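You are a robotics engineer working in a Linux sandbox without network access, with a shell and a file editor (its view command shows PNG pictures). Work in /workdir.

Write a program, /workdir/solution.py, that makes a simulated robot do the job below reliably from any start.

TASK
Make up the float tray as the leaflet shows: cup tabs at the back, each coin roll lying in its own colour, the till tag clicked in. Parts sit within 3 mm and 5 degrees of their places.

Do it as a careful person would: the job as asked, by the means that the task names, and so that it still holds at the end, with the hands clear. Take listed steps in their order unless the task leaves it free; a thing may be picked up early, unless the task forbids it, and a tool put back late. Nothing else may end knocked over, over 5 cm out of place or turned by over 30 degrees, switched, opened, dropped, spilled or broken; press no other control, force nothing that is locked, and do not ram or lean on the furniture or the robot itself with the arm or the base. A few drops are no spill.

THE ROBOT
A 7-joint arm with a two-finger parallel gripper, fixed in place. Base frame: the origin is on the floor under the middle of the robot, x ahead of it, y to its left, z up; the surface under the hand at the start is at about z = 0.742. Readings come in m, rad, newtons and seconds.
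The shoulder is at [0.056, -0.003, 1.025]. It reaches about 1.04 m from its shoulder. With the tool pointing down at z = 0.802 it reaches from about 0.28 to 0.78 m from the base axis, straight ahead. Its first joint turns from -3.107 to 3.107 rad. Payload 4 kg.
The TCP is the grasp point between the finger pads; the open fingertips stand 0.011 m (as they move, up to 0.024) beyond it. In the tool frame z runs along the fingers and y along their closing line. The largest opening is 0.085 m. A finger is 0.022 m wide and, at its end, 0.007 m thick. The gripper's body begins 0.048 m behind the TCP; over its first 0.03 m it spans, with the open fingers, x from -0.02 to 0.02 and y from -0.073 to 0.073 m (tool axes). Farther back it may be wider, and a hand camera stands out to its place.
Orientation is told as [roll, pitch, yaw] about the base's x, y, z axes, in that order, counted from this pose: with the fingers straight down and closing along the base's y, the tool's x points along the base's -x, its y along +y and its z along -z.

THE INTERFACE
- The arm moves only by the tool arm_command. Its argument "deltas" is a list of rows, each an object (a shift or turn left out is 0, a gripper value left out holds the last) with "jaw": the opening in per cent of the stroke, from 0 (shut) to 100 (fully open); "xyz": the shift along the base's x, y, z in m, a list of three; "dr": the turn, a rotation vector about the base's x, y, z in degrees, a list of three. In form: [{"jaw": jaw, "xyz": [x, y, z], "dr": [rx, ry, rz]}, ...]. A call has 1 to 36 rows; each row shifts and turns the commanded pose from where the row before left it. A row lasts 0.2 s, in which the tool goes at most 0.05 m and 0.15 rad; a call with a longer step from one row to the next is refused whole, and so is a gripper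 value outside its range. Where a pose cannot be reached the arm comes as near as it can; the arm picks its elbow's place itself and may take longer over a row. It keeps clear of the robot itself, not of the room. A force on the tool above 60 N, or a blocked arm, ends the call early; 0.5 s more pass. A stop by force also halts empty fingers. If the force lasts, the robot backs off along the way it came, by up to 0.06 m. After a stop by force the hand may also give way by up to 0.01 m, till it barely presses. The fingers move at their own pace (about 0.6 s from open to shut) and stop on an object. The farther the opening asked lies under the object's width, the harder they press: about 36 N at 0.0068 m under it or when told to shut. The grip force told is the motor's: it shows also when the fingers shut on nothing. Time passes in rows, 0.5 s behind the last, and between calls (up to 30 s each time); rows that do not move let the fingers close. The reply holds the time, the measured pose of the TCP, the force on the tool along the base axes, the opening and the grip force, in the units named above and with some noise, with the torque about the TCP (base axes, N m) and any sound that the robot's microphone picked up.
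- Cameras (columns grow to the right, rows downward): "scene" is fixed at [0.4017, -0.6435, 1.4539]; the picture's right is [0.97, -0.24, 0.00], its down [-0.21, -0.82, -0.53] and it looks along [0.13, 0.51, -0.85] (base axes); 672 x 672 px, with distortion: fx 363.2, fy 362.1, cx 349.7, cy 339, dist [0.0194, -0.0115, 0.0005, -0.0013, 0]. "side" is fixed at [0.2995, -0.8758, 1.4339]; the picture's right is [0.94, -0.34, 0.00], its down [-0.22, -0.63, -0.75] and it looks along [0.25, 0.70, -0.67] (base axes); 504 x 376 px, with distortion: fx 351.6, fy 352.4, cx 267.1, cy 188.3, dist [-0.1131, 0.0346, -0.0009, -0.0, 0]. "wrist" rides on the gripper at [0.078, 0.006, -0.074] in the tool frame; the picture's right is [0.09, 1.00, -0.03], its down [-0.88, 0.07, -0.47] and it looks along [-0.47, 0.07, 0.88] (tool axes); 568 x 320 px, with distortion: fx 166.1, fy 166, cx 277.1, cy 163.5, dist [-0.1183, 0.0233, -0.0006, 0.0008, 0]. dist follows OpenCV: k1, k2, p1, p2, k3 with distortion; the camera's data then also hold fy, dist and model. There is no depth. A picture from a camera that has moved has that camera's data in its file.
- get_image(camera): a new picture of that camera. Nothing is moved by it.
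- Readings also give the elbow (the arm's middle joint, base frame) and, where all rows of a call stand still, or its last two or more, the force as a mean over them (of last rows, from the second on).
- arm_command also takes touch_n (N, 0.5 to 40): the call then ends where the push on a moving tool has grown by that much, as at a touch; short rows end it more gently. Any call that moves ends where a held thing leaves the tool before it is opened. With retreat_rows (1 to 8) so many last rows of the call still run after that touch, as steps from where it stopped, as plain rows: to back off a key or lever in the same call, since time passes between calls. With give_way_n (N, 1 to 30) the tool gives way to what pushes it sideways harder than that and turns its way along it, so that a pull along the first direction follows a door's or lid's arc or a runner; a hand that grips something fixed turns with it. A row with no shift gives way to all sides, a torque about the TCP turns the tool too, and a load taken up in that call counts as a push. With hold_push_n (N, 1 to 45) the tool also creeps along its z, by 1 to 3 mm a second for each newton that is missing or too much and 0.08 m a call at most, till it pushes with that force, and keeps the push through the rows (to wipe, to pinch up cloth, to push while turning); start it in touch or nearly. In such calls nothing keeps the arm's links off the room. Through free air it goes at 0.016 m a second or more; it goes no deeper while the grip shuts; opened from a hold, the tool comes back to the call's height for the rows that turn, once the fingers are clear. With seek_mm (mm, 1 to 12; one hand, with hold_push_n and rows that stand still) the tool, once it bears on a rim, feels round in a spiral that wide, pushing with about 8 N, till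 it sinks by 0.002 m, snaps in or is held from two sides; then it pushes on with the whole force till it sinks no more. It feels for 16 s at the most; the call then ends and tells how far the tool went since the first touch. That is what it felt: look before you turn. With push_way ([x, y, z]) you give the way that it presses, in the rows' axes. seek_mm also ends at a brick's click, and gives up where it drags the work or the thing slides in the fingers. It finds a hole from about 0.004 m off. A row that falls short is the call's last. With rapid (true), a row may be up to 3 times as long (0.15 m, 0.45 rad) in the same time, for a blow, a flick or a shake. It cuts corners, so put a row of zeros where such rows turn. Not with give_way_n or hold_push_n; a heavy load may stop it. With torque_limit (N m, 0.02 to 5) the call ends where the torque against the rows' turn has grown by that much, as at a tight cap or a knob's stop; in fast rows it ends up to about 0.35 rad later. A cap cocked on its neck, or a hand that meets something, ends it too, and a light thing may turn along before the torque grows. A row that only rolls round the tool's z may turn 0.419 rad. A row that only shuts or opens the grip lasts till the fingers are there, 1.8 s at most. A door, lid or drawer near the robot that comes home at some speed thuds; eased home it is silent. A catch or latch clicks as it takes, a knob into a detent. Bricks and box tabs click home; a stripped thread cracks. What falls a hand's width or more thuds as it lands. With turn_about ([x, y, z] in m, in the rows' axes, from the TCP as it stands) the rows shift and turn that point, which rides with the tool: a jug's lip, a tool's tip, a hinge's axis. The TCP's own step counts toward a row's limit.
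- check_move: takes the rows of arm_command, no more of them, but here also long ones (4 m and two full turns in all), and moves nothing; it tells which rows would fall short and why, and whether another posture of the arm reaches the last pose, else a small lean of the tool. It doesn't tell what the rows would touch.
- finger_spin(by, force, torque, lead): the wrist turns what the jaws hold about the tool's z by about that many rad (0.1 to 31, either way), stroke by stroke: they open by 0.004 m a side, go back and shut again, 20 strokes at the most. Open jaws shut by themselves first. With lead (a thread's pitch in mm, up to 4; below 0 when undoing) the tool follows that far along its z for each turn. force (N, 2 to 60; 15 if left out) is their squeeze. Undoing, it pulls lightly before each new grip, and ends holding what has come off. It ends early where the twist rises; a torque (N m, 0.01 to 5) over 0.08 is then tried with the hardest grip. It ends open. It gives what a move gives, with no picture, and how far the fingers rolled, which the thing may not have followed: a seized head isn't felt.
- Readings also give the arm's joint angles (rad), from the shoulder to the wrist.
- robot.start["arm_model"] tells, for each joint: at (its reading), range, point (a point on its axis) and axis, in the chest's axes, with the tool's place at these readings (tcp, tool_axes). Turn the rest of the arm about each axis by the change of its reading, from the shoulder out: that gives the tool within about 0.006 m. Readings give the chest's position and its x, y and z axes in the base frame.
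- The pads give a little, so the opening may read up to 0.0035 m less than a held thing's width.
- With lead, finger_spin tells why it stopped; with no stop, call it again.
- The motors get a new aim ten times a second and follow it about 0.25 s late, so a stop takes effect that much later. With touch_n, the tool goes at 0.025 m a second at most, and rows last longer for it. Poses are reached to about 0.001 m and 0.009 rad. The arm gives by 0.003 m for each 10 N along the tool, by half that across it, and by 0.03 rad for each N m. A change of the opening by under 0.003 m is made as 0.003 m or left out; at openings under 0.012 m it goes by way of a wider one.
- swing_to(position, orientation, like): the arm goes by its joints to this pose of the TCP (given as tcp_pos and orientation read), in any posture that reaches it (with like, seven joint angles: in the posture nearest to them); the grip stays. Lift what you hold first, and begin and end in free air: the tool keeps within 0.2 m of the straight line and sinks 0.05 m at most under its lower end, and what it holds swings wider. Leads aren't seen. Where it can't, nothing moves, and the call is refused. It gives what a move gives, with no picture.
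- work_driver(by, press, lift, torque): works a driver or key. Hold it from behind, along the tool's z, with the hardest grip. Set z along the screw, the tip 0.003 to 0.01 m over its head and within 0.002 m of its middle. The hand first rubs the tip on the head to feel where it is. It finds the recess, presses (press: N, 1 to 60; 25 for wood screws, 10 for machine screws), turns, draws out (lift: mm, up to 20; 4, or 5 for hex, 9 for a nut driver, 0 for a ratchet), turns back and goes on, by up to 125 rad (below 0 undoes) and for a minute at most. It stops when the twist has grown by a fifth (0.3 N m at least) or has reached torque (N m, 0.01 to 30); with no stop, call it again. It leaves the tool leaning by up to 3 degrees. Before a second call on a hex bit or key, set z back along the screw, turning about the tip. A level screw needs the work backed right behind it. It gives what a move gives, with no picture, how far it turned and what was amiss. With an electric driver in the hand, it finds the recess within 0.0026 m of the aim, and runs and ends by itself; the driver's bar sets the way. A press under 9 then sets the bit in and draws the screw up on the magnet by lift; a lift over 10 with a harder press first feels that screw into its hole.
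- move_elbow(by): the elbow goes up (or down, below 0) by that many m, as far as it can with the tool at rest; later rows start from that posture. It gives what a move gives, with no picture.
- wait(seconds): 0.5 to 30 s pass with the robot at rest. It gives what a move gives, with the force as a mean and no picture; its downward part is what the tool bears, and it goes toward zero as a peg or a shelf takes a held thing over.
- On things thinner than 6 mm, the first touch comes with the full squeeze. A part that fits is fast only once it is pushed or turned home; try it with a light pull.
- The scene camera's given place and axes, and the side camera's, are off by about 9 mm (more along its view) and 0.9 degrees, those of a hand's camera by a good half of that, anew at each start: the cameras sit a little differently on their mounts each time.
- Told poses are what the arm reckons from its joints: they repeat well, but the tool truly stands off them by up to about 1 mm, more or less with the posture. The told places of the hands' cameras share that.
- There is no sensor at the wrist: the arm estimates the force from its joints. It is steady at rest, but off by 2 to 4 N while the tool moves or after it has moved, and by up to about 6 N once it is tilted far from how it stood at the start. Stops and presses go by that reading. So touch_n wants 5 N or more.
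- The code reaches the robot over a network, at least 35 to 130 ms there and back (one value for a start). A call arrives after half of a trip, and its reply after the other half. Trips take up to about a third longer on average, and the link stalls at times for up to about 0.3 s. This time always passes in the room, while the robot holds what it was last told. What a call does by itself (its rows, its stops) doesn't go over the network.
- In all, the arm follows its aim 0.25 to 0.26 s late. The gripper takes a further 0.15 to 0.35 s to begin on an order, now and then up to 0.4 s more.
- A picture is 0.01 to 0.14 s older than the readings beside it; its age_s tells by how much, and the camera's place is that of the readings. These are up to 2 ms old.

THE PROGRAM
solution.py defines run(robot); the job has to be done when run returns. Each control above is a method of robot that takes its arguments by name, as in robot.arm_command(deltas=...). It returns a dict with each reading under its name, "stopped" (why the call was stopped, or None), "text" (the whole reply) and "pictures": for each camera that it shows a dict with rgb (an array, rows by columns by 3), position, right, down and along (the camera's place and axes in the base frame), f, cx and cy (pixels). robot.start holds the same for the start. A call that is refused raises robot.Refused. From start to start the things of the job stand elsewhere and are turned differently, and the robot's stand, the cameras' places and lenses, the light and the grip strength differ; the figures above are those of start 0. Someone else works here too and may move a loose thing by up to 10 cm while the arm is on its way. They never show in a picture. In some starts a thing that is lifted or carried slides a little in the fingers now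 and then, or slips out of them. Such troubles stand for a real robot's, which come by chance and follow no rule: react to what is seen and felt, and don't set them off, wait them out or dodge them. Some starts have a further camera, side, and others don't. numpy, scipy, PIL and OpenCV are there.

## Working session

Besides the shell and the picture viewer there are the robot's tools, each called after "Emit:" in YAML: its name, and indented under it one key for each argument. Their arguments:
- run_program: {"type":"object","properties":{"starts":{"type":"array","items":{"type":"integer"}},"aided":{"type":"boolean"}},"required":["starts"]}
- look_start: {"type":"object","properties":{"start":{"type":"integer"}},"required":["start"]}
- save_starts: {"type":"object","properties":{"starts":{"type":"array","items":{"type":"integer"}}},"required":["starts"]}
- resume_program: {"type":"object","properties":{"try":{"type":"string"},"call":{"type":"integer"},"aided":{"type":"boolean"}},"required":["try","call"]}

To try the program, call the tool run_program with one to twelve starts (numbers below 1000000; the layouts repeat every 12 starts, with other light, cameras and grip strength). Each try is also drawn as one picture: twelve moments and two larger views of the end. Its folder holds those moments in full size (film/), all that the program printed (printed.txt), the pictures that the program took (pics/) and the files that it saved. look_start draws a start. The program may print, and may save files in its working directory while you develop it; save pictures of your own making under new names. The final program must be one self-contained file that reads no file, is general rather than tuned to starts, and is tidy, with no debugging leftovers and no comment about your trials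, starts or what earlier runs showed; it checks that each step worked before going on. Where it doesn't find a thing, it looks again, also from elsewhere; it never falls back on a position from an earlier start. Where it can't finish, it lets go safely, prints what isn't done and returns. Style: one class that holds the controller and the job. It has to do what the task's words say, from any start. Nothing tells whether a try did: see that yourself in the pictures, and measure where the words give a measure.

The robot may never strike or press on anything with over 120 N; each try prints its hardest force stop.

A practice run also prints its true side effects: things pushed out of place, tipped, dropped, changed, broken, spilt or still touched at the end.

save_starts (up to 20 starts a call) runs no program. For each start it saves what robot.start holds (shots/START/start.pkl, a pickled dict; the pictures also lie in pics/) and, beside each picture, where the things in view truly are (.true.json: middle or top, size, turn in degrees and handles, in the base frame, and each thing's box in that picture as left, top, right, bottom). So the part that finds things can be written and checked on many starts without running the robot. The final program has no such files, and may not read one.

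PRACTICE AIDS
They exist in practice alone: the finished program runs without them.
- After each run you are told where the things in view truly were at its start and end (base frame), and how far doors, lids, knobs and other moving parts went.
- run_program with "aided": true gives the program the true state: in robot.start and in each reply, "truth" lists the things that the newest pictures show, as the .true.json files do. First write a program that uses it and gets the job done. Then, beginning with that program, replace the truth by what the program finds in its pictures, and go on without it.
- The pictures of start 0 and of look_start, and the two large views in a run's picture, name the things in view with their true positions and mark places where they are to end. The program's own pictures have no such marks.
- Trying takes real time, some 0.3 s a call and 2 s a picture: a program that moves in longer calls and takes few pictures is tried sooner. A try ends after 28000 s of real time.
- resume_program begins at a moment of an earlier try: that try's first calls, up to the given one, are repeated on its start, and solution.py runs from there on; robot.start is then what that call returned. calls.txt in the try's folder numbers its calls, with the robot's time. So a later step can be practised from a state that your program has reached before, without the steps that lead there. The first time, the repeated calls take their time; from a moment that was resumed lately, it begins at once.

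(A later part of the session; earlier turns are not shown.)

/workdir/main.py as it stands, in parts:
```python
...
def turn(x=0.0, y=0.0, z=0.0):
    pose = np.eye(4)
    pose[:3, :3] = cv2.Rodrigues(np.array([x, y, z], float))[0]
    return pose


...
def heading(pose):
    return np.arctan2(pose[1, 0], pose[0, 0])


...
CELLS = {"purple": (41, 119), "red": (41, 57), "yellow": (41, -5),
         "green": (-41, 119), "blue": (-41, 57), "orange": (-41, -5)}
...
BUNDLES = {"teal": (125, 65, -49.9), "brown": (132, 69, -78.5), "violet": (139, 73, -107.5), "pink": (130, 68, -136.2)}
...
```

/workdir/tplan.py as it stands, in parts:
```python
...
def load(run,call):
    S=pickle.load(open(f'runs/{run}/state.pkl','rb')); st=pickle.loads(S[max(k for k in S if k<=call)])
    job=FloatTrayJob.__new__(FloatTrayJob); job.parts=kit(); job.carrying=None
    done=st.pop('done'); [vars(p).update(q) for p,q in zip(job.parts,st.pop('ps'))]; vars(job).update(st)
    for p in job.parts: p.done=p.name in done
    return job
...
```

Emit:
run_program:
  starts: [200,201,202,203,204,205,206,207,208,209,210,211]

```text
start 200: the program ran to its end; ended at 1175 s after 713 calls; force stops 0; side effects: none; picture: runs/022_start200/film.png
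truly, at the start (base frame, m): float tray middle [0.579, -0.014, 0.761], turned -88.0 degrees; two pound coin cup middle [0.372, 0.089, 0.763], turned -109.0 degrees; two pound coin roll middle [0.714, 0.376, 0.761], turned 90.0 degrees; one pound coin cup middle [0.39, 0.35, 0.763], turned -52.0 degrees; one pound coin roll middle [0.714, 0.267, 0.758], turned -90.0 degrees; fifty pence coin cup middle [0.574, 0.197, 0.763], turned 117.0 degrees; fifty pence coin roll middle [0.714, 0.429, 0.76], turned -90.0 degrees; twenty pence coin cup middle [0.367, 0.191, 0.763], turned -68.0 degrees; twenty pence coin roll middle [0.714, 0.321, 0.757], turned 90.0 degrees; ten pence coin cup middle [0.613, 0.304, 0.763], turned 97.0 degrees; ten pence coin roll middle [0.713, 0.484, 0.759], turned -90.0 degrees; two pence coin cup middle [0.602, 0.443, 0.763], turned -85.0 degrees; two pence coin roll middle [0.714, 0.213, 0.759], turned -90.0 degrees; five pound note bundle middle [0.455, -0.35, 0.777], turned -1.0 degrees; ten pound note bundle middle [0.457, -0.22, 0.779], turned -1.0 degrees; twenty pound note bundle middle [0.454, -0.415, 0.781], turned -1.0 degrees
truly, at the end (base frame, m): float tray middle [0.58, -0.015, 0.761], turned -88.0 degrees; two pound coin cup middle [0.62, 0.097, 0.768], turned -88.0 degrees; two pound coin roll middle [0.621, 0.098, 0.761], turned 92.0 degrees; one pound coin cup middle [0.623, 0.041, 0.768], turned -88.0 degrees; one pound coin roll middle [0.624, 0.041, 0.759], turned -88.0 degrees; fifty pence coin cup middle [0.623, -0.016, 0.768], turned -88.0 degrees; fifty pence coin roll middle [0.624, -0.016, 0.761], turned -88.0 degrees; twenty pence coin cup middle [0.544, 0.096, 0.768], turned -88.0 degrees; twenty pence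 coin roll middle [0.544, 0.094, 0.758], turned 92.0 degrees; ten pence coin cup middle [0.547, 0.038, 0.768], turned -88.0 degrees; ten pence coin roll middle [0.547, 0.037, 0.759], turned -87.0 degrees; two pence coin cup middle [0.548, -0.02, 0.768], turned -88.0 degrees; two pence coin roll middle [0.548, -0.019, 0.76], turned -88.0 degrees; five pound note bundle middle [0.588, -0.061, 0.775], turned 2.0 degrees; ten pound note bundle middle [0.589, -0.087, 0.776], turned 2.0 degrees; twenty pound note bundle middle [0.59, -0.114, 0.778], turned 2.0 degrees
The float tray is made up.

start 201: the program ran to its end; ended at 1215 s after 726 calls; force stops 0; side effects: none; picture: runs/022_start201/film.png
truly, at the start (base frame, m): float tray middle [0.562, -0.128, 0.759], turned -104.0 degrees; two pound coin cup middle [0.544, 0.197, 0.762], turned -87.0 degrees; two pound coin roll middle [0.771, 0.138, 0.759], turned 88.0 degrees; one pound coin cup middle [0.444, 0.134, 0.762], turned -91.0 degrees; one pound coin roll middle [0.77, 0.09, 0.755], turned -92.0 degrees; fifty pence coin cup middle [0.679, 0.185, 0.762], turned -111.0 degrees; fifty pence coin roll middle [0.777, 0.326, 0.758], turned -92.0 degrees; twenty pence coin cup middle [0.655, 0.29, 0.762], turned 106.0 degrees; twenty pence coin roll middle [0.773, 0.185, 0.754], turned 88.0 degrees; ten pence coin cup middle [0.508, 0.327, 0.762], turned -64.0 degrees; ten pence coin roll middle [0.775, 0.279, 0.756], turned -92.0 degrees; two pence coin cup middle [0.638, 0.113, 0.762], turned 77.0 degrees; two pence coin roll middle [0.773, 0.232, 0.757], turned 88.0 degrees; five pound note bundle middle [0.435, -0.481, 0.778], turned -8.0 degrees; ten pound note bundle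 middle [0.456, -0.336, 0.78], turned -8.0 degrees; twenty pound note bundle middle [0.424, -0.554, 0.783], turned -8.0 degrees
truly, at the end (base frame, m): float tray middle [0.562, -0.128, 0.759], turned -104.0 degrees; two pound coin cup middle [0.642, -0.021, 0.767], turned -105.0 degrees; two pound coin roll middle [0.643, -0.021, 0.76], turned 75.0 degrees; one pound coin cup middle [0.626, -0.082, 0.767], turned -104.0 degrees; one pound coin roll middle [0.626, -0.083, 0.757], turned -105.0 degrees; fifty pence coin cup middle [0.61, -0.144, 0.767], turned -105.0 degrees; fifty pence coin roll middle [0.611, -0.145, 0.759], turned -104.0 degrees; twenty pence coin cup middle [0.56, 0.001, 0.767], turned -105.0 degrees; twenty pence coin roll middle [0.56, 0.001, 0.756], turned 75.0 degrees; ten pence coin cup middle [0.542, -0.061, 0.767], turned -105.0 degrees; ten pence coin roll middle [0.542, -0.06, 0.758], turned -104.0 degrees; two pence coin cup middle [0.525, -0.125, 0.767], turned -105.0 degrees; two pence coin roll middle [0.526, -0.126, 0.759], turned 75.0 degrees; five pound note bundle middle [0.557, -0.18, 0.775], turned -15.0 degrees; ten pound note bundle middle [0.548, -0.21, 0.777], turned -14.0 degrees; twenty pound note bundle middle [0.543, -0.238, 0.779], turned -14.0 degrees
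The float tray is made up.

start 202: the program ran to its end; ended at 1192 s after 694 calls; force stops 0; side effects: none; picture: runs/022_start202/film.png
truly, at the start (base frame, m): float tray middle [0.551, 0.022, 0.763], turned -90.0 degrees; two pound coin cup middle [0.604, 0.369, 0.766], turned -91.0 degrees; two pound coin roll middle [0.709, 0.347, 0.762], turned 96.0 degrees; one pound coin cup middle [0.467, 0.398, 0.766], turned -88.0 degrees; one pound coin roll middle [0.704, 0.399, 0.76], turned 96.0 degrees; fifty pence coin cup middle [0.584, 0.246, 0.766], turned 87.0 degrees; fifty pence coin roll middle [0.698, 0.455, 0.762], turned 96.0 degrees; twenty pence coin cup middle [0.341, 0.354, 0.766], turned -75.0 degrees; twenty pence coin roll middle [0.714, 0.291, 0.759], turned 96.0 degrees; ten pence coin cup middle [0.425, 0.221, 0.766], turned 99.0 degrees; ten pence coin roll middle [0.725, 0.184, 0.76], turned 96.0 degrees; two pence coin cup middle [0.571, 0.458, 0.766], turned -102.0 degrees; two pence coin roll middle [0.719, 0.239, 0.761], turned 96.0 degrees; five pound note bundle middle [0.515, -0.33, 0.782], turned 15.0 degrees; ten pound note bundle middle [0.477, -0.187, 0.784], turned 15.0 degrees; twenty pound note bundle middle [0.534, -0.401, 0.786], turned 15.0 degrees
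truly, at the end (base frame, m): float tray middle [0.551, 0.022, 0.763], turned -90.0 degrees; two pound coin cup middle [0.603, 0.147, 0.771], turned -90.0 degrees; two pound coin roll middle [0.603, 0.147, 0.764], turned 90.0 degrees; one pound coin cup middle [0.604, 0.082, 0.771], turned -90.0 degrees; one pound coin roll middle [0.604, 0.083, 0.761], turned 89.0 degrees; fifty pence coin cup middle [0.602, 0.017, 0.771], turned -91.0 degrees; fifty pence coin roll middle [0.603, 0.016, 0.763], turned 88.0 degrees; twenty pence coin cup middle [0.517, 0.148, 0.771], turned -90.0 degrees; twenty pence coin roll middle [0.518, 0.147, 0.76], turned 89.0 degrees; ten pence coin cup middle [0.517, 0.082, 0.771], turned -90.0 degrees; ten pence coin roll middle [0.517, 0.083, 0.762], turned 88.0 degrees; two pence coin cup middle [0.515, 0.018, 0.771], turned -90.0 degrees; two pence coin roll middle [0.516, 0.018, 0.762], turned 89.0 degrees; five pound note bundle middle [0.559, -0.029, 0.779], turned -1.0 degrees; ten pound note bundle middle [0.56, -0.06, 0.781], turned 0.0 degrees; twenty pound note bundle middle [0.559, -0.09, 0.783], turned 0.0 degrees
The float tray is made up.

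start 203: the program ran to its end; ended at 1068 s after 637 calls; force stops 0; side effects: none; picture: runs/022_start203/film.png
truly, at the start (base frame, m): float tray middle [0.533, -0.081, 0.757], turned -75.0 degrees; two pound coin cup middle [0.527, 0.162, 0.76], turned -100.0 degrees; two pound coin roll middle [0.756, 0.153, 0.758], turned 81.0 degrees; one pound coin cup middle [0.65, 0.328, 0.76], turned -116.0 degrees; one pound coin roll middle [0.735, 0.015, 0.754], turned -99.0 degrees; fifty pence coin cup middle [0.388, 0.152, 0.76], turned 91.0 degrees; fifty pence coin roll middle [0.77, 0.244, 0.757], turned -99.0 degrees; twenty pence coin cup middle [0.654, 0.236, 0.76], turned 81.0 degrees; twenty pence coin roll middle [0.749, 0.107, 0.753], turned -99.0 degrees; ten pence coin cup middle [0.525, 0.315, 0.76], turned -69.0 degrees; ten pence coin roll middle [0.763, 0.198, 0.755], turned -99.0 degrees; two pence coin cup middle [0.661, 0.142, 0.76], turned -98.0 degrees; two pence coin roll middle [0.742, 0.061, 0.756], turned -99.0 degrees; five pound note bundle middle [0.476, -0.473, 0.776], turned -6.0 degrees; ten pound note bundle middle [0.491, -0.326, 0.778], turned -6.0 degrees; twenty pound note bundle middle [0.468, -0.546, 0.78], turned -6.0 degrees
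truly, at the end (base frame, m): float tray middle [0.533, -0.081, 0.757], turned -75.0 degrees; two pound coin cup middle [0.55, 0.053, 0.765], turned -75.0 degrees; two pound coin roll middle [0.55, 0.053, 0.758], turned 105.0 degrees; one pound coin cup middle [0.567, -0.01, 0.765], turned -75.0 degrees; one pound coin roll middle [0.567, -0.01, 0.755], turned -74.0 degrees; fifty pence coin cup middle [0.582, -0.072, 0.765], turned -75.0 degrees; fifty pence coin roll middle [0.582, -0.072, 0.757], turned -75.0 degrees; twenty pence coin cup middle [0.468, 0.031, 0.765], turned -75.0 degrees; twenty pence coin roll middle [0.467, 0.031, 0.754], turned -76.0 degrees; ten pence coin cup middle [0.484, -0.033, 0.765], turned -75.0 degrees; ten pence coin roll middle [0.483, -0.031, 0.756], turned -75.0 degrees; two pence coin cup middle [0.5, -0.094, 0.765], turned -75.0 degrees; two pence coin roll middle [0.5, -0.095, 0.757], turned -74.0 degrees; five pound note bundle middle [0.553, -0.13, 0.773], turned 15.0 degrees; ten pound note bundle middle [0.562, -0.159, 0.775], turned 15.0 degrees; twenty pound note bundle middle [0.569, -0.188, 0.777], turned 14.0 degrees
The float tray is made up.

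start 204: the program ran to its end; ended at 1222 s after 734 calls; force stops 0; side effects: none; picture: runs/022_start204/film.png
truly, at the start (base frame, m): float tray middle [0.55, -0.121, 0.765], turned -111.0 degrees; two pound coin cup middle [0.704, 0.3, 0.767], turned 92.0 degrees; two pound coin roll middle [0.774, 0.026, 0.765], turned -100.0 degrees; one pound coin cup middle [0.485, 0.114, 0.767], turned -83.0 degrees; one pound coin roll middle [0.765, -0.021, 0.762], turned -100.0 degrees; fifty pence coin cup middle [0.677, 0.089, 0.767], turned 86.0 degrees; fifty pence coin roll middle [0.805, 0.215, 0.764], turned 80.0 degrees; twenty pence coin cup middle [0.691, 0.17, 0.767], turned -91.0 degrees; twenty pence coin roll middle [0.781, 0.074, 0.761], turned 80.0 degrees; ten pence coin cup middle [0.47, 0.209, 0.767], turned -71.0 degrees; ten pence coin roll middle [0.797, 0.168, 0.762], turned -100.0 degrees; two pence coin cup middle [0.531, 0.343, 0.767], turned -113.0 degrees; two pence coin roll middle [0.789, 0.12, 0.763], turned -100.0 degrees; five pound note bundle middle [0.425, -0.487, 0.783], turned -11.0 degrees; ten pound note bundle middle [0.452, -0.346, 0.785], turned -11.0 degrees; twenty pound note bundle middle [0.412, -0.557, 0.787], turned -11.0 degrees
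truly, at the end (base frame, m): float tray middle [0.55, -0.121, 0.765], turned -111.0 degrees; two pound coin cup middle [0.642, -0.025, 0.773], turned -111.0 degrees; two pound coin roll middle [0.642, -0.025, 0.766], turned -111.0 degrees; one pound coin cup middle [0.619, -0.084, 0.773], turned -111.0 degrees; one pound coin roll middle [0.618, -0.085, 0.763], turned -112.0 degrees; fifty pence coin cup middle [0.595, -0.144, 0.773], turned -111.0 degrees; fifty pence coin roll middle [0.595, -0.143, 0.765], turned 69.0 degrees; twenty pence coin cup middle [0.563, 0.006, 0.773], turned -111.0 degrees; twenty pence coin roll middle [0.563, 0.006, 0.762], turned 68.0 degrees; ten pence coin cup middle [0.539, -0.054, 0.773], turned -111.0 degrees; ten pence coin roll middle [0.539, -0.054, 0.763], turned -111.0 degrees; two pence coin cup middle [0.515, -0.114, 0.773], turned -111.0 degrees; two pence coin roll middle [0.515, -0.112, 0.764], turned -112.0 degrees; five pound note bundle middle [0.539, -0.17, 0.78], turned -22.0 degrees; ten pound note bundle middle [0.528, -0.199, 0.782], turned -21.0 degrees; twenty pound note bundle middle [0.517, -0.226, 0.784], turned -21.0 degrees
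The float tray is made up.

start 205: the program ran to its end; ended at 1068 s after 645 calls; force stops 0; side effects: none; picture: runs/022_start205/film.png
truly, at the start (base frame, m): float tray middle [0.527, -0.038, 0.757], turned -100.0 degrees; two pound coin cup middle [0.368, 0.407, 0.759], turned -80.0 degrees; two pound coin roll middle [0.69, 0.385, 0.757], turned 91.0 degrees; one pound coin cup middle [0.588, 0.156, 0.759], turned 91.0 degrees; one pound coin roll middle [0.7, 0.143, 0.755], turned -89.0 degrees; fifty pence coin cup middle [0.457, 0.176, 0.759], turned 112.0 degrees; fifty pence coin roll middle [0.691, 0.288, 0.757], turned 91.0 degrees; twenty pence coin cup middle [0.363, 0.301, 0.759], turned 91.0 degrees; twenty pence coin roll middle [0.692, 0.239, 0.754], turned 91.0 degrees; ten pence coin cup middle [0.56, 0.324, 0.759], turned -92.0 degrees; ten pence coin roll middle [0.691, 0.336, 0.755], turned 91.0 degrees; two pence coin cup middle [0.592, 0.412, 0.759], turned 96.0 degrees; two pence coin roll middle [0.693, 0.192, 0.756], turned 91.0 degrees; five pound note bundle middle [0.506, -0.364, 0.775], turned -9.0 degrees; ten pound note bundle middle [0.528, -0.228, 0.777], turned -9.0 degrees; twenty pound note bundle middle [0.495, -0.432, 0.779], turned -9.0 degrees
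truly, at the end (base frame, m): float tray middle [0.527, -0.038, 0.757], turned -100.0 degrees; two pound coin cup middle [0.593, 0.07, 0.764], turned -100.0 degrees; two pound coin roll middle [0.594, 0.07, 0.758], turned 81.0 degrees; one pound coin cup middle [0.583, 0.009, 0.764], turned -100.0 degrees; one pound coin roll middle [0.584, 0.01, 0.755], turned -98.0 degrees; fifty pence coin cup middle [0.573, -0.05, 0.764], turned -100.0 degrees; fifty pence coin roll middle [0.574, -0.049, 0.757], turned 82.0 degrees; twenty pence coin cup middle [0.515, 0.083, 0.764], turned -100.0 degrees; twenty pence coin roll middle [0.514, 0.083, 0.754], turned 81.0 degrees; ten pence coin cup middle [0.504, 0.024, 0.764], turned -100.0 degrees; ten pence coin roll middle [0.505, 0.024, 0.756], turned 81.0 degrees; two pence coin cup middle [0.495, -0.037, 0.764], turned -99.0 degrees; two pence coin roll middle [0.495, -0.036, 0.756], turned 81.0 degrees; five pound note bundle middle [0.526, -0.087, 0.772], turned -10.0 degrees; ten pound note bundle middle [0.521, -0.114, 0.774], turned -10.0 degrees; twenty pound note bundle middle [0.517, -0.142, 0.776], turned -10.0 degrees
The float tray is made up.

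start 206: the program ran to its end; ended at 1206 s after 724 calls; force stops 0; side effects: none; picture: runs/022_start206/film.png
truly, at the start (base frame, m): float tray middle [0.57, -0.156, 0.76], turned -105.0 degrees; two pound coin cup middle [0.705, 0.178, 0.762], turned -97.0 degrees; two pound coin roll middle [0.789, 0.119, 0.76], turned -102.0 degrees; one pound coin cup middle [0.662, 0.058, 0.762], turned -114.0 degrees; one pound coin roll middle [0.761, -0.021, 0.756], turned -102.0 degrees; fifty pence coin cup middle [0.557, 0.077, 0.762], turned -116.0 degrees; fifty pence coin roll middle [0.809, 0.212, 0.759], turned -102.0 degrees; twenty pence coin cup middle [0.536, 0.289, 0.762], turned -76.0 degrees; twenty pence coin roll middle [0.78, 0.073, 0.755], turned -102.0 degrees; ten pence coin cup middle [0.694, 0.275, 0.762], turned -95.0 degrees; ten pence coin roll middle [0.799, 0.166, 0.757], turned -102.0 degrees; two pence coin cup middle [0.468, 0.116, 0.762], turned -117.0 degrees; two pence coin roll middle [0.77, 0.026, 0.758], turned -102.0 degrees; five pound note bundle middle [0.476, -0.505, 0.779], turned -16.0 degrees; ten pound note bundle middle [0.517, -0.361, 0.781], turned -16.0 degrees; twenty pound note bundle middle [0.455, -0.577, 0.783], turned -16.0 degrees
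truly, at the end (base frame, m): float tray middle [0.57, -0.156, 0.76], turned -105.0 degrees; two pound coin cup middle [0.653, -0.046, 0.768], turned -105.0 degrees; two pound coin roll middle [0.653, -0.046, 0.76], turned -105.0 degrees; one pound coin cup middle [0.635, -0.111, 0.768], turned -105.0 degrees; one pound coin roll middle [0.634, -0.111, 0.757], turned -105.0 degrees; fifty pence coin cup middle [0.619, -0.173, 0.768], turned -105.0 degrees; fifty pence coin roll middle [0.619, -0.174, 0.76], turned -105.0 degrees; twenty pence coin cup middle [0.568, -0.023, 0.768], turned -106.0 degrees; twenty pence coin roll middle [0.568, -0.024, 0.756], turned -105.0 degrees; ten pence coin cup middle [0.55, -0.088, 0.768], turned -105.0 degrees; ten pence coin roll middle [0.55, -0.088, 0.758], turned -105.0 degrees; two pence coin cup middle [0.534, -0.152, 0.768], turned -105.0 degrees; two pence coin roll middle [0.534, -0.152, 0.759], turned -105.0 degrees; five pound note bundle middle [0.565, -0.209, 0.776], turned -15.0 degrees; ten pound note bundle middle [0.557, -0.238, 0.778], turned -15.0 degrees; twenty pound note bundle middle [0.55, -0.269, 0.78], turned -15.0 degrees
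The float tray is made up.

start 207: the program ran to its end; ended at 1123 s after 669 calls; force stops 0; side effects: none; picture: runs/022_start207/film.png
truly, at the start (base frame, m): float tray middle [0.566, 0.005, 0.774], turned -86.0 degrees; two pound coin cup middle [0.68, 0.433, 0.776], turned 65.0 degrees; two pound coin roll middle [0.714, 0.243, 0.774], turned -83.0 degrees; one pound coin cup middle [0.45, 0.307, 0.776], turned 104.0 degrees; one pound coin roll middle [0.73, 0.104, 0.77], turned -83.0 degrees; fifty pence coin cup middle [0.587, 0.313, 0.776], turned 77.0 degrees; fifty pence coin roll middle [0.703, 0.336, 0.773], turned -83.0 degrees; twenty pence coin cup middle [0.394, 0.396, 0.776], turned -111.0 degrees; twenty pence coin roll middle [0.719, 0.197, 0.769], turned -84.0 degrees; ten pence coin cup middle [0.613, 0.221, 0.776], turned -85.0 degrees; ten pence coin roll middle [0.708, 0.29, 0.771], turned -83.0 degrees; two pence coin cup middle [0.485, 0.226, 0.776], turned 107.0 degrees; two pence coin roll middle [0.724, 0.15, 0.772], turned -83.0 degrees; five pound note bundle middle [0.474, -0.365, 0.793], turned 0.0 degrees; ten pound note bundle middle [0.474, -0.215, 0.795], turned 0.0 degrees; twenty pound note bundle middle [0.474, -0.44, 0.797], turned 0.0 degrees
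truly, at the end (base frame, m): float tray middle [0.565, 0.005, 0.774], turned -86.0 degrees; two pound coin cup middle [0.61, 0.136, 0.782], turned -86.0 degrees; two pound coin roll middle [0.608, 0.136, 0.774], turned -86.0 degrees; one pound coin cup middle [0.612, 0.069, 0.782], turned -86.0 degrees; one pound coin roll middle [0.611, 0.068, 0.772], turned -86.0 degrees; fifty pence coin cup middle [0.617, 0.003, 0.782], turned -86.0 degrees; fifty pence coin roll middle [0.617, 0.003, 0.774], turned -86.0 degrees; twenty pence coin cup middle [0.522, 0.13, 0.782], turned -86.0 degrees; twenty pence coin roll middle [0.52, 0.13, 0.771], turned -86.0 degrees; ten pence coin cup middle [0.525, 0.062, 0.782], turned -86.0 degrees; ten pence coin roll middle [0.525, 0.063, 0.772], turned -87.0 degrees; two pence coin cup middle [0.529, -0.003, 0.782], turned -87.0 degrees; two pence coin roll middle [0.528, -0.004, 0.773], turned -87.0 degrees; five pound note bundle middle [0.577, -0.047, 0.79], turned 5.0 degrees; ten pound note bundle middle [0.579, -0.079, 0.792], turned 4.0 degrees; twenty pound note bundle middle [0.58, -0.109, 0.794], turned 4.0 degrees
The float tray is made up.

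start 208: the program ran to its end; ended at 1118 s after 669 calls; force stops 0; side effects: none; picture: runs/022_start208/film.png
truly, at the start (base frame, m): float tray middle [0.54, -0.043, 0.77], turned -72.0 degrees; two pound coin cup middle [0.502, 0.314, 0.772], turned -102.0 degrees; two pound coin roll middle [0.715, 0.257, 0.771], turned 93.0 degrees; one pound coin cup middle [0.6, 0.379, 0.772], turned -88.0 degrees; one pound coin roll middle [0.725, 0.114, 0.768], turned -87.0 degrees; fifty pence coin cup middle [0.475, 0.193, 0.772], turned -84.0 degrees; fifty pence coin roll middle [0.72, 0.161, 0.77], turned 93.0 degrees; twenty pence coin cup middle [0.609, 0.186, 0.772], turned -101.0 degrees; twenty pence coin roll middle [0.717, 0.208, 0.767], turned 93.0 degrees; ten pence coin cup middle [0.497, 0.403, 0.772], turned -122.0 degrees; ten pence coin roll middle [0.714, 0.305, 0.768], turned -87.0 degrees; two pence coin cup middle [0.632, 0.289, 0.772], turned -89.0 degrees; two pence coin roll middle [0.71, 0.353, 0.769], turned 93.0 degrees; five pound note bundle middle [0.559, -0.417, 0.788], turned 7.0 degrees; ten pound note bundle middle [0.543, -0.279, 0.79], turned 7.0 degrees; twenty pound note bundle middle [0.568, -0.486, 0.792], turned 7.0 degrees
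truly, at the end (base frame, m): float tray middle [0.538, -0.044, 0.77], turned -72.0 degrees; two pound coin cup middle [0.549, 0.085, 0.777], turned -72.0 degrees; two pound coin roll middle [0.549, 0.085, 0.77], turned 108.0 degrees; one pound coin cup middle [0.567, 0.026, 0.777], turned -72.0 degrees; one pound coin roll middle [0.567, 0.027, 0.768], turned -71.0 degrees; fifty pence coin cup middle [0.585, -0.032, 0.777], turned -72.0 degrees; fifty pence coin roll middle [0.586, -0.032, 0.77], turned 108.0 degrees; twenty pence coin cup middle [0.471, 0.058, 0.777], turned -72.0 degrees; twenty pence coin roll middle [0.471, 0.058, 0.767], turned 110.0 degrees; ten pence coin cup middle [0.49, 0.001, 0.777], turned -71.0 degrees; ten pence coin roll middle [0.49, 0.0, 0.769], turned -71.0 degrees; two pence coin cup middle [0.508, -0.057, 0.777], turned -72.0 degrees; two pence coin roll middle [0.509, -0.057, 0.769], turned 108.0 degrees; five pound note bundle middle [0.562, -0.089, 0.785], turned 18.0 degrees; ten pound note bundle middle [0.57, -0.115, 0.787], turned 18.0 degrees; twenty pound note bundle middle [0.578, -0.143, 0.789], turned 18.0 degrees
The float tray is made up.

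start 209: the program ran to its end; ended at 1058 s after 645 calls; force stops 0; side effects: none; picture: runs/022_start209/film.png
truly, at the start (base frame, m): float tray middle [0.559, -0.082, 0.771], turned -89.0 degrees; two pound coin cup middle [0.637, 0.134, 0.773], turned -93.0 degrees; two pound coin roll middle [0.783, 0.148, 0.77], turned 83.0 degrees; one pound coin cup middle [0.481, 0.179, 0.773], turned -78.0 degrees; one pound coin roll middle [0.753, -0.008, 0.767], turned -98.0 degrees; fifty pence coin cup middle [0.486, 0.373, 0.773], turned 51.0 degrees; fifty pence coin roll middle [0.795, 0.253, 0.769], turned 83.0 degrees; twenty pence coin cup middle [0.709, 0.322, 0.773], turned 55.0 degrees; twenty pence coin roll middle [0.777, 0.098, 0.766], turned 83.0 degrees; ten pence coin cup middle [0.662, 0.222, 0.773], turned -92.0 degrees; ten pence coin roll middle [0.789, 0.201, 0.768], turned -99.0 degrees; two pence coin cup middle [0.543, 0.265, 0.773], turned -120.0 degrees; two pence coin roll middle [0.77, 0.043, 0.769], turned 83.0 degrees; five pound note bundle middle [0.479, -0.476, 0.79], turned 14.0 degrees; ten pound note bundle middle [0.443, -0.33, 0.792], turned 14.0 degrees; twenty pound note bundle middle [0.498, -0.549, 0.794], turned 14.0 degrees
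truly, at the end (base frame, m): float tray middle [0.559, -0.082, 0.771], turned -89.0 degrees; two pound coin cup middle [0.61, 0.045, 0.779], turned -89.0 degrees; two pound coin roll middle [0.611, 0.046, 0.771], turned 90.0 degrees; one pound coin cup middle [0.611, -0.02, 0.779], turned -89.0 degrees; one pound coin roll middle [0.609, -0.019, 0.769], turned -90.0 degrees; fifty pence coin cup middle [0.611, -0.087, 0.779], turned -90.0 degrees; fifty pence coin roll middle [0.612, -0.087, 0.771], turned 91.0 degrees; twenty pence coin cup middle [0.522, 0.044, 0.779], turned -89.0 degrees; twenty pence coin roll middle [0.521, 0.045, 0.768], turned 91.0 degrees; ten pence coin cup middle [0.522, -0.021, 0.779], turned -89.0 degrees; ten pence coin roll middle [0.523, -0.021, 0.769], turned -89.0 degrees; two pence coin cup middle [0.523, -0.089, 0.779], turned -90.0 degrees; two pence coin roll middle [0.523, -0.087, 0.77], turned 91.0 degrees; five pound note bundle middle [0.567, -0.134, 0.787], turned 0.0 degrees; ten pound note bundle middle [0.567, -0.165, 0.789], turned 0.0 degrees; twenty pound note bundle middle [0.568, -0.198, 0.791], turned 0.0 degrees
The float tray is made up.

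start 210: the program ran to its end; ended at 1336 s after 801 calls; force stops 0; side effects: none; picture: runs/022_start210/film.png
truly, at the start (base frame, m): float tray middle [0.549, -0.011, 0.773], turned -81.0 degrees; two pound coin cup middle [0.587, 0.39, 0.776], turned -71.0 degrees; two pound coin roll middle [0.716, 0.337, 0.772], turned 81.0 degrees; one pound coin cup middle [0.579, 0.217, 0.776], turned -78.0 degrees; one pound coin roll middle [0.702, 0.186, 0.769], turned -97.0 degrees; fifty pence coin cup middle [0.35, 0.349, 0.776], turned 144.0 degrees; fifty pence coin roll middle [0.742, 0.436, 0.772], turned 81.0 degrees; twenty pence coin cup middle [0.483, 0.308, 0.776], turned -92.0 degrees; twenty pence coin roll middle [0.708, 0.289, 0.768], turned 81.0 degrees; ten pence coin cup middle [0.614, 0.31, 0.776], turned 98.0 degrees; ten pence coin roll middle [0.726, 0.387, 0.77], turned -98.0 degrees; two pence coin cup middle [0.464, 0.208, 0.776], turned -76.0 degrees; two pence coin roll middle [0.7, 0.237, 0.771], turned 81.0 degrees; five pound note bundle middle [0.521, -0.379, 0.793], turned -13.0 degrees; ten pound note bundle middle [0.554, -0.232, 0.795], turned -13.0 degrees; twenty pound note bundle middle [0.504, -0.453, 0.797], turned -13.0 degrees
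truly, at the end (base frame, m): float tray middle [0.549, -0.011, 0.773], turned -81.0 degrees; two pound coin cup middle [0.583, 0.122, 0.781], turned -81.0 degrees; two pound coin roll middle [0.582, 0.122, 0.774], turned 98.0 degrees; one pound coin cup middle [0.59, 0.057, 0.781], turned -82.0 degrees; one pound coin roll middle [0.59, 0.058, 0.771], turned -82.0 degrees; fifty pence coin cup middle [0.6, -0.008, 0.781], turned -81.0 degrees; fifty pence coin roll middle [0.6, -0.008, 0.773], turned 98.0 degrees; twenty pence coin cup middle [0.495, 0.109, 0.781], turned -82.0 degrees; twenty pence coin roll middle [0.495, 0.109, 0.77], turned 99.0 degrees; ten pence coin cup middle [0.503, 0.044, 0.781], turned -82.0 degrees; ten pence coin roll middle [0.503, 0.044, 0.772], turned -82.0 degrees; two pence coin cup middle [0.513, -0.021, 0.781], turned -82.0 degrees; two pence coin roll middle [0.513, -0.021, 0.773], turned 97.0 degrees; five pound note bundle middle [0.565, -0.062, 0.789], turned 8.0 degrees; ten pound note bundle middle [0.569, -0.093, 0.792], turned 8.0 degrees; twenty pound note bundle middle [0.574, -0.122, 0.794], turned 9.0 degrees
The float tray is made up.

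start 211: the program ran to its end; ended at 1057 s after 628 calls; force stops 0; side effects: none; picture: runs/022_start211/film.png
truly, at the start (base frame, m): float tray middle [0.542, -0.054, 0.758], turned -98.0 degrees; two pound coin cup middle [0.661, 0.37, 0.76], turned 75.0 degrees; two pound coin roll middle [0.758, 0.32, 0.756], turned -92.0 degrees; one pound coin cup middle [0.532, 0.395, 0.76], turned -89.0 degrees; one pound coin roll middle [0.746, 0.085, 0.754], turned -91.0 degrees; fifty pence coin cup middle [0.591, 0.146, 0.76], turned 87.0 degrees; fifty pence coin roll middle [0.751, 0.132, 0.756], turned -92.0 degrees; twenty pence coin cup middle [0.625, 0.242, 0.76], turned 70.0 degrees; twenty pence coin roll middle [0.752, 0.178, 0.753], turned 88.0 degrees; ten pence coin cup middle [0.524, 0.3, 0.76], turned 82.0 degrees; ten pence coin roll middle [0.748, 0.273, 0.754], turned -91.0 degrees; two pence coin cup middle [0.42, 0.2, 0.76], turned -114.0 degrees; two pence coin roll middle [0.754, 0.226, 0.755], turned -92.0 degrees; five pound note bundle middle [0.526, -0.396, 0.776], turned -20.0 degrees; ten pound note bundle middle [0.574, -0.263, 0.778], turned -20.0 degrees; twenty pound note bundle middle [0.501, -0.462, 0.78], turned -20.0 degrees
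truly, at the end (base frame, m): float tray middle [0.542, -0.054, 0.758], turned -98.0 degrees; two pound coin cup middle [0.608, 0.06, 0.765], turned -97.0 degrees; two pound coin roll middle [0.607, 0.059, 0.758], turned -97.0 degrees; one pound coin cup middle [0.599, -0.002, 0.765], turned -98.0 degrees; one pound coin roll middle [0.598, -0.002, 0.756], turned -98.0 degrees; fifty pence coin cup middle [0.59, -0.065, 0.765], turned -98.0 degrees; fifty pence coin roll middle [0.59, -0.063, 0.757], turned -98.0 degrees; twenty pence coin cup middle [0.525, 0.07, 0.765], turned -97.0 degrees; twenty pence coin roll middle [0.525, 0.071, 0.755], turned 83.0 degrees; ten pence coin cup middle [0.516, 0.009, 0.765], turned -98.0 degrees; ten pence coin roll middle [0.516, 0.009, 0.756], turned -97.0 degrees; two pence coin cup middle [0.507, -0.055, 0.765], turned -98.0 degrees; two pence coin roll middle [0.507, -0.055, 0.757], turned -97.0 degrees; five pound note bundle middle [0.543, -0.104, 0.773], turned -7.0 degrees; ten pound note bundle middle [0.54, -0.133, 0.775], turned -8.0 degrees; twenty pound note bundle middle [0.536, -0.162, 0.777], turned -7.0 degrees
The float tray is made up.
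```

```bash
cd /workdir; ls runs/022_start200 runs/022_start200/film | head -50; head -c 1500 runs/022_start200/calls.txt; echo; tail -15 runs/022_start200/calls.txt | cut -c1-300; cat tr16.py | head -40
```

```text
runs/022_start200:
calls.txt
film
film.png
pics
printed.txt
solution.py

runs/022_start200/film:
00_0s.png
01_38s.png
02_93s.png
03_133s.png
04_191s.png
05_268s.png
06_392s.png
07_547s.png
08_756s.png
09_886s.png
10_1037s.png
11_1175s.png
1 7.6 s swing_to
2 9.2 s arm_command
3 11.1 s arm_command
4 11.2 s get_image
5 13.4 s arm_command
6 13.5 s get_image
7 17.3 s arm_command
8 17.4 s get_image
9 19.6 s arm_command
10 19.6 s get_image
11 22.6 s arm_command
12 22.7 s get_image
13 25.7 s arm_command
14 25.8 s get_image
15 28.1 s arm_command
16 28.2 s get_image
17 32.2 s arm_command
18 32.2 s get_image
19 35.2 s arm_command
20 35.2 s get_image
21 37.6 s arm_command
22 37.7 s get_image
23 43.7 s arm_command
24 43.7 s get_image
25 46.1 s arm_command
26 46.2 s get_image
27 48.6 s arm_command
28 48.7 s get_image
29 69.4 s arm_command
30 69.5 s get_image
31 71.8 s arm_command
32 73.7 s arm_command
33 73.8 s get_image
34 75.5 s arm_command
35 77.1 s arm_command
36 78.9 s arm_command
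37 80.0 s arm_command
38 81.4 s arm_command
39 83.2 s arm_command
40 85.6 s arm_command
41 87.2 s arm_command
42 88.9 s arm_command
43 89.0 s get_image
44 91.0 s arm_command
45 92.5 s arm_command
46 95.9 s arm_command
47 97.9 s arm_command
48 99.1 s arm_command
49 100.8 s arm_command
50 102.4 s arm_command
51 104.4 s arm_command
52 104.5 s get_image
53 107.3 s arm_command
54 107.4 s get_image
55 109.7 s arm_command
56 111.6 s arm_command
57 111.7 s get_image
58 113.3 s arm_command
59 115.1 s arm_command
60 116.4 s arm_command
61 117.8 s arm_command
62 119.6 s arm_command
63 122.2 s arm_command
64 123.8 s arm_command
65 125.5 s arm_command
66 125.6 s get_image
67 127.6 s arm_command
68 129.2 s arm_command
69 132.5 s arm_command
70 134.3 s arm_
699 1150.3 s arm_command
700 1151.6 s arm_command
701 1153.4 s arm_command
702 1155.4 s arm_command
703 1158.4 s arm_command
704 1158.4 s get_image
705 1160.4 s arm_command
706 1162.0 s arm_command
707 1163.8 s arm_command
708 1165.3 s arm_command
709 1167.5 s arm_command
710 1169.7 s arm_command
711 1171.2 s arm_command
712 1172.9 s arm_command
713 1174.9 s arm_command
import numpy as np,pickle
from main import *
D={100:"537 -43 548 84 547 86 566 26 565 26 583 -32 584 -32 469 60 469 59 488 1 488 1 506 -57 507 -57",
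101:"559 -82 608 48 608 46 610 -18 608 -18 610 -85 611 -84 521 45 521 45 522 -20 521 -20 523 -86 523 -86",
102:"549 -11 582 122 582 123 591 57 590 58 601 -9 601 -7 494 110 495 109 504 43 504 43 515 -21 514 -21",
103:"542 -54 606 59 606 61 598 -3 598 -1 591 -64 590 -64 524 70 525 70 517 8 517 10 509 -54 508 -52",
104:"579 -14 621 96 621 96 621 40 622 42 623 -16 623 -17 546 95 546 96 546 38 546 39 548 -19 548 -18",
105:"562 -129 642 -21 643 -21 626 -84 624 -83 609 -146 610 -144 559 1 558 1 543 -62 542 -63 526 -125 525 -124",
106:"551 22 604 146 603 146 603 81 603 84 603 17 601 16 518 147 517 147 516 83 516 83 515 16 515 17",
107:"533 -81 550 52 550 53 566 -10 566 -9 583 -73 584 -73 468 30 468 30 484 -33 484 -33 500 -95 500 -95",
108:"550 -121 639 -25 639 -26 617 -84 616 -83 594 -142 594 -143 563 4 563 6 539 -53 538 -53 516 -112 517 -111",
109:"527 -38 594 69 596 71 583 9 583 8 573 -50 574 -51 515 82 515 82 504 23 504 22 493 -38 494 -37",
110:"570 -156 653 -48 652 -48 634 -111 635 -110 617 -174 618 -176 570 -25 570 -25 552 -88 551 -90 534 -151 535 -153",
111:"565 5 608 136 608 137 613 70 613 68 617 3 617 1 521 129 520 128 525 63 525 64 530 -3 530 -4"}
for s,t in D.items():
    S=pickle.load(open(f'runs/016_start{s}/state.pkl','rb')); st=pickle.loads(S[max(S)])
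    P=np.array(t.split(),float).reshape(-1,2); u=st['unit']*1000; T=st['tray']; R=T[:2,:2]
    o=P[0]+R[:,0]*7.5*u; mine=T[:2,3]*1000; o=(o+mine)/2
    G=o+np.array(list(CELLS.values()))@R.T*u; C,L=P[1::2],P[2::2]
    M=np.array([p['pose'][:2,3]*1000 for p in st['ps'][7:19]])
    n=lambda a:' '.join('%.1f'%x for x in np.linalg.norm(a,axis=1))
    print(s,'cup',n(C-G),'| roll-cell',n(L-G),'| roll-cup',n(L-C),'| my roll-cup',n(M[6:]-M[:6]),'| my roll-cell',n(M[6:]-G+o-mine))
np.set_printoptions(precision=1,suppress=True,linewidth=200); E=[]
for s,t in D.items():
    S=pickle.load(open(f'runs/016_start{s}/state.pkl','rb')); st=pickle.loads(S[max(S)]); s0=pickle.loads(S[min(S)])
    P=np.array(t.split(),float).reshape(-1,2); u=st['unit']*1000; T=st['tray']; R=T[:2,:2]
    o=P[0]+R[:,0]*7.5*u; C,L=P[1::2],P[2::2]; M=np.array([p['pose'][:2,3]*1000 for p in st['ps'][7:19]])
    ec,el=(C-M[:6])@R,(L-M[6:])@R; E.append(np.r_[ec,el])
    print(s,'tray',(o-T[:2,3]*1000)@R,'tray0',(o-s0['tray'][:2,3]*1000)@R,'dyaw %.2f'%np.degrees(heading(T)-heading(s0['tray'])),'cups',ec.mean(0),ec.std(0),'rolls',el.mean(0),el.std(0),'roll v',el[:,1])
E=np.array(E); print(E.mean(0).T); print(E.std(0).T)
```

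View /workdir/runs/022_start210/film.png

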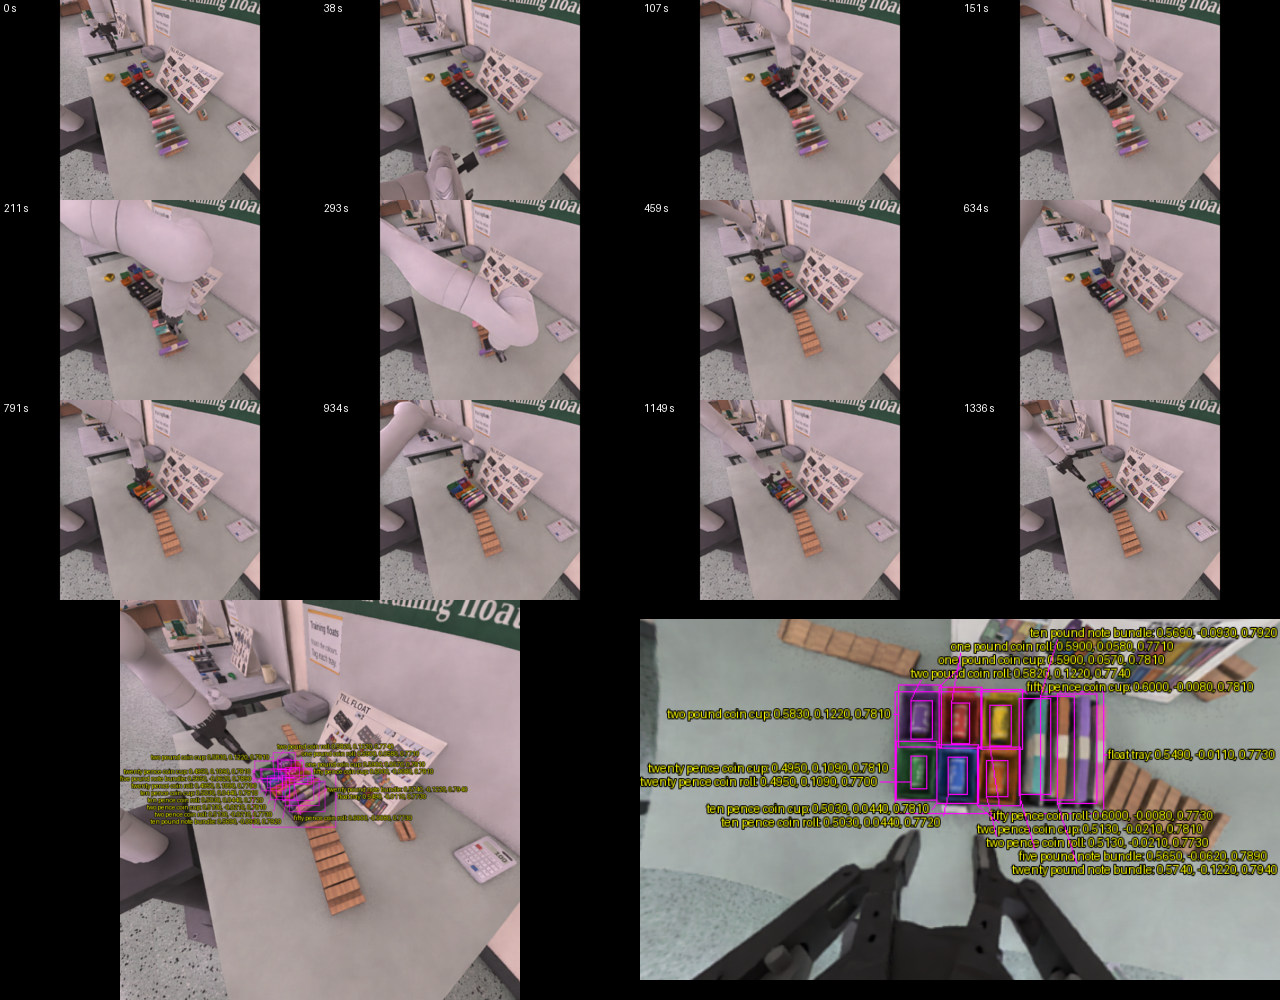

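```bash
cd /workdir && cat > tr22.py <<'E'
import numpy as np,pickle
from main import *
D={200:"580 -15 620 97 621 98 623 41 624 41 623 -16 624 -16 544 96 544 94 547 38 547 37 548 -20 548 -19 588 -61 589 -87 590 -114",
201:"562 -128 642 -21 643 -21 626 -82 626 -83 610 -144 611 -145 560 1 560 1 542 -61 542 -60 525 -125 526 -126 557 -180 548 -210 543 -238",
202:"551 22 603 147 603 147 604 82 604 83 602 17 603 16 517 148 518 147 517 82 517 83 515 18 516 18 559 -29 560 -60 559 -90",
203:"533 -81 550 53 550 53 567 -10 567 -10 582 -72 582 -72 468 31 467 31 484 -33 483 -31 500 -94 500 -95 553 -130 562 -159 569 -188",
204:"550 -121 642 -25 642 -25 619 -84 618 -85 595 -144 595 -143 563 6 563 6 539 -54 539 -54 515 -114 515 -112 539 -170 528 -199 517 -226",
205:"527 -38 593 70 594 70 583 9 584 10 573 -50 574 -49 515 83 514 83 504 24 505 24 495 -37 495 -36 526 -87 521 -114 517 -142",
206:"570 -156 653 -46 653 -46 635 -111 634 -111 619 -173 619 -174 568 -23 568 -24 550 -88 550 -88 534 -152 534 -152 565 -209 557 -238 550 -269",
207:"565 5 610 136 608 136 612 69 611 68 617 3 617 3 522 130 520 130 525 62 525 63 529 -3 528 -4 577 -47 579 -79 580 -109",
208:"538 -44 549 85 549 85 567 26 567 27 585 -32 586 -32 471 58 471 58 490 1 490 0 508 -57 509 -57 562 -89 570 -115 578 -143",
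209:"559 -82 610 45 611 46 611 -20 609 -19 611 -87 612 -87 522 44 521 45 522 -21 523 -21 523 -89 523 -87 567 -134 567 -165 568 -198",
210:"549 -11 583 122 582 122 590 57 590 58 600 -8 600 -8 495 109 495 109 503 44 503 44 513 -21 513 -21 565 -62 569 -93 574 -122",
211:"542 -54 608 60 607 59 599 -2 598 -2 590 -65 590 -63 525 70 525 71 516 9 516 9 507 -55 507 -55 543 -104 540 -133 536 -162"}
N=np.array(list(CELLS.values())+[(0,BUNDLES[c][2]) for c in ("teal","brown","violet")],float)
for s,t in D.items():
    old=100+(s-100)%12
    S=pickle.load(open(f'runs/016_start{old}/state.pkl','rb')); st=pickle.loads(S[max(S)])
    P=np.array(t.split(),float).reshape(-1,2); u=st['unit']*1000
    C,L,B=P[1:13:2],P[2:13:2],P[13:]
    A=np.r_[C,B]-P[0]; M=(N+[7.5,0])*u
    yaw=np.arctan2((M[:,0]*A[:,1]-M[:,1]*A[:,0]).sum(),(M*A).sum()); y0=heading(st['tray'])
    R=turn(z=(yaw+y0)/2)[:2,:2]; G=P[0]+M@R.T
    n=lambda a:' '.join('%.1f'%x for x in np.linalg.norm(a,axis=1))
    print(s,'yaw %.1f/%.1f'%(np.degrees(yaw)-90,np.degrees(y0)-90),'cup',n(C-G[:6]),'| roll-cell',n(L-G[:6]),'| roll-cup',n(L-C),'| bundles',n(B-G[6:]))
E
python3 tr22.py; ls runs/022_start200/pics | tail -4; for s in 200 201 202 203 204 205 206 207 208 209 210 211; do echo -n "$s: "; tail -14 runs/022_start$s/calls.txt | awk '{printf "%s ", substr($4,1,3)}'; echo; done; python3 -c "
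from PIL import Image; import glob
print(Image.open(sorted(glob.glob('runs/022_start200/film/*'))[-1]).size)"
```

```text
200 yaw -87.8/-88.6 cup 1.6 2.1 2.8 3.0 1.6 1.4 | roll-cell 2.1 2.4 2.3 1.8 0.7 2.0 | roll-cup 1.4 1.0 1.0 2.0 1.0 1.0 | bundles 0.4 0.2 0.3
201 yaw -104.3/-104.2 cup 0.9 0.9 1.6 1.2 1.1 1.9 | roll-cell 1.6 0.3 1.3 1.2 1.9 1.8 | roll-cup 1.0 1.0 1.4 0.0 1.0 1.4 | bundles 0.5 1.5 1.3
202 yaw -90.3/-90.6 cup 0.5 1.7 0.7 0.9 0.7 1.3 | roll-cell 0.5 2.3 1.2 1.2 1.1 1.0 | roll-cup 0.0 1.0 1.4 1.4 1.0 1.0 | bundles 1.5 1.8 1.3
203 yaw -75.3/-75.1 cup 0.6 0.3 1.8 0.9 0.8 1.1 | roll-cell 0.6 0.3 1.8 0.5 1.5 0.4 | roll-cup 0.0 0.0 0.0 1.0 2.2 1.0 | bundles 1.1 0.6 0.4
204 yaw -111.4/-111.3 cup 2.7 2.4 1.1 2.4 0.9 1.7 | roll-cell 2.7 1.2 1.2 2.4 0.9 2.0 | roll-cup 0.0 1.4 1.0 0.0 0.0 2.0 | bundles 0.9 1.1 0.8
205 yaw -99.7/-99.8 cup 1.1 0.6 1.0 0.7 1.1 1.4 | roll-cell 0.6 0.9 2.1 0.3 1.5 1.8 | roll-cup 1.0 1.4 1.4 1.0 1.0 1.0 | bundles 0.7 1.4 1.7
206 yaw -104.5/-105.1 cup 1.2 0.5 1.4 1.6 1.1 0.2 | roll-cell 1.2 1.4 0.6 0.6 1.1 0.2 | roll-cup 0.0 1.0 1.0 1.0 0.0 0.0 | bundles 0.9 0.9 1.6
207 yaw -86.4/-86.0 cup 1.5 1.0 0.3 1.3 1.6 0.6 | roll-cell 0.5 2.3 0.3 0.7 0.6 2.0 | roll-cup 2.0 1.4 0.0 2.0 1.0 1.4 | bundles 1.0 0.7 0.8
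208 yaw -72.2/-72.2 cup 3.6 2.3 2.1 0.9 1.8 1.7 | roll-cell 3.6 3.3 2.4 0.9 0.9 1.9 | roll-cup 0.0 1.0 1.0 0.0 1.0 1.0 | bundles 2.1 1.4 1.1
209 yaw -89.5/-89.1 cup 0.9 1.2 0.4 0.5 0.9 1.3 | roll-cell 1.8 1.9 1.3 1.0 0.8 0.8 | roll-cup 1.4 2.2 1.0 1.4 1.0 2.0 | bundles 1.3 1.1 1.5
210 yaw -81.5/-81.2 cup 2.0 1.2 1.3 0.9 1.3 1.5 | roll-cell 1.2 1.5 1.3 0.9 1.3 1.5 | roll-cup 1.0 1.0 0.0 0.0 0.0 0.0 | bundles 0.7 0.6 1.7
211 yaw -97.6/-97.6 cup 2.5 1.9 0.5 1.1 1.7 1.0 | roll-cell 1.1 1.6 2.4 2.0 1.7 1.0 | roll-cup 1.4 1.0 2.0 1.0 0.0 0.0 | bundles 0.8 1.0 0.8
750_wrist.json
750_wrist.png
760_wrist.json
760_wrist.png
200: arm arm arm arm get arm arm arm arm arm arm arm arm arm 
201: arm arm arm arm arm get arm arm arm arm arm arm arm arm 
202: arm arm arm get arm arm arm arm arm arm arm arm arm arm 
203: arm arm arm arm get arm arm arm arm arm arm arm arm arm 
204: arm arm arm arm get arm arm arm arm arm arm arm arm arm 
205: arm arm get arm get arm get arm get arm get arm get arm 
206: arm arm arm arm get arm arm arm arm arm arm arm arm arm 
207: arm arm arm arm arm get arm arm arm arm arm arm arm arm 
208: arm arm arm arm get arm arm arm arm arm arm arm arm arm 
209: arm arm arm get arm arm arm arm arm arm arm arm arm arm 
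210: arm arm arm arm get arm arm arm arm arm arm arm arm arm 
211: arm arm arm arm arm get arm arm arm arm arm arm arm arm 
(640, 400)
```

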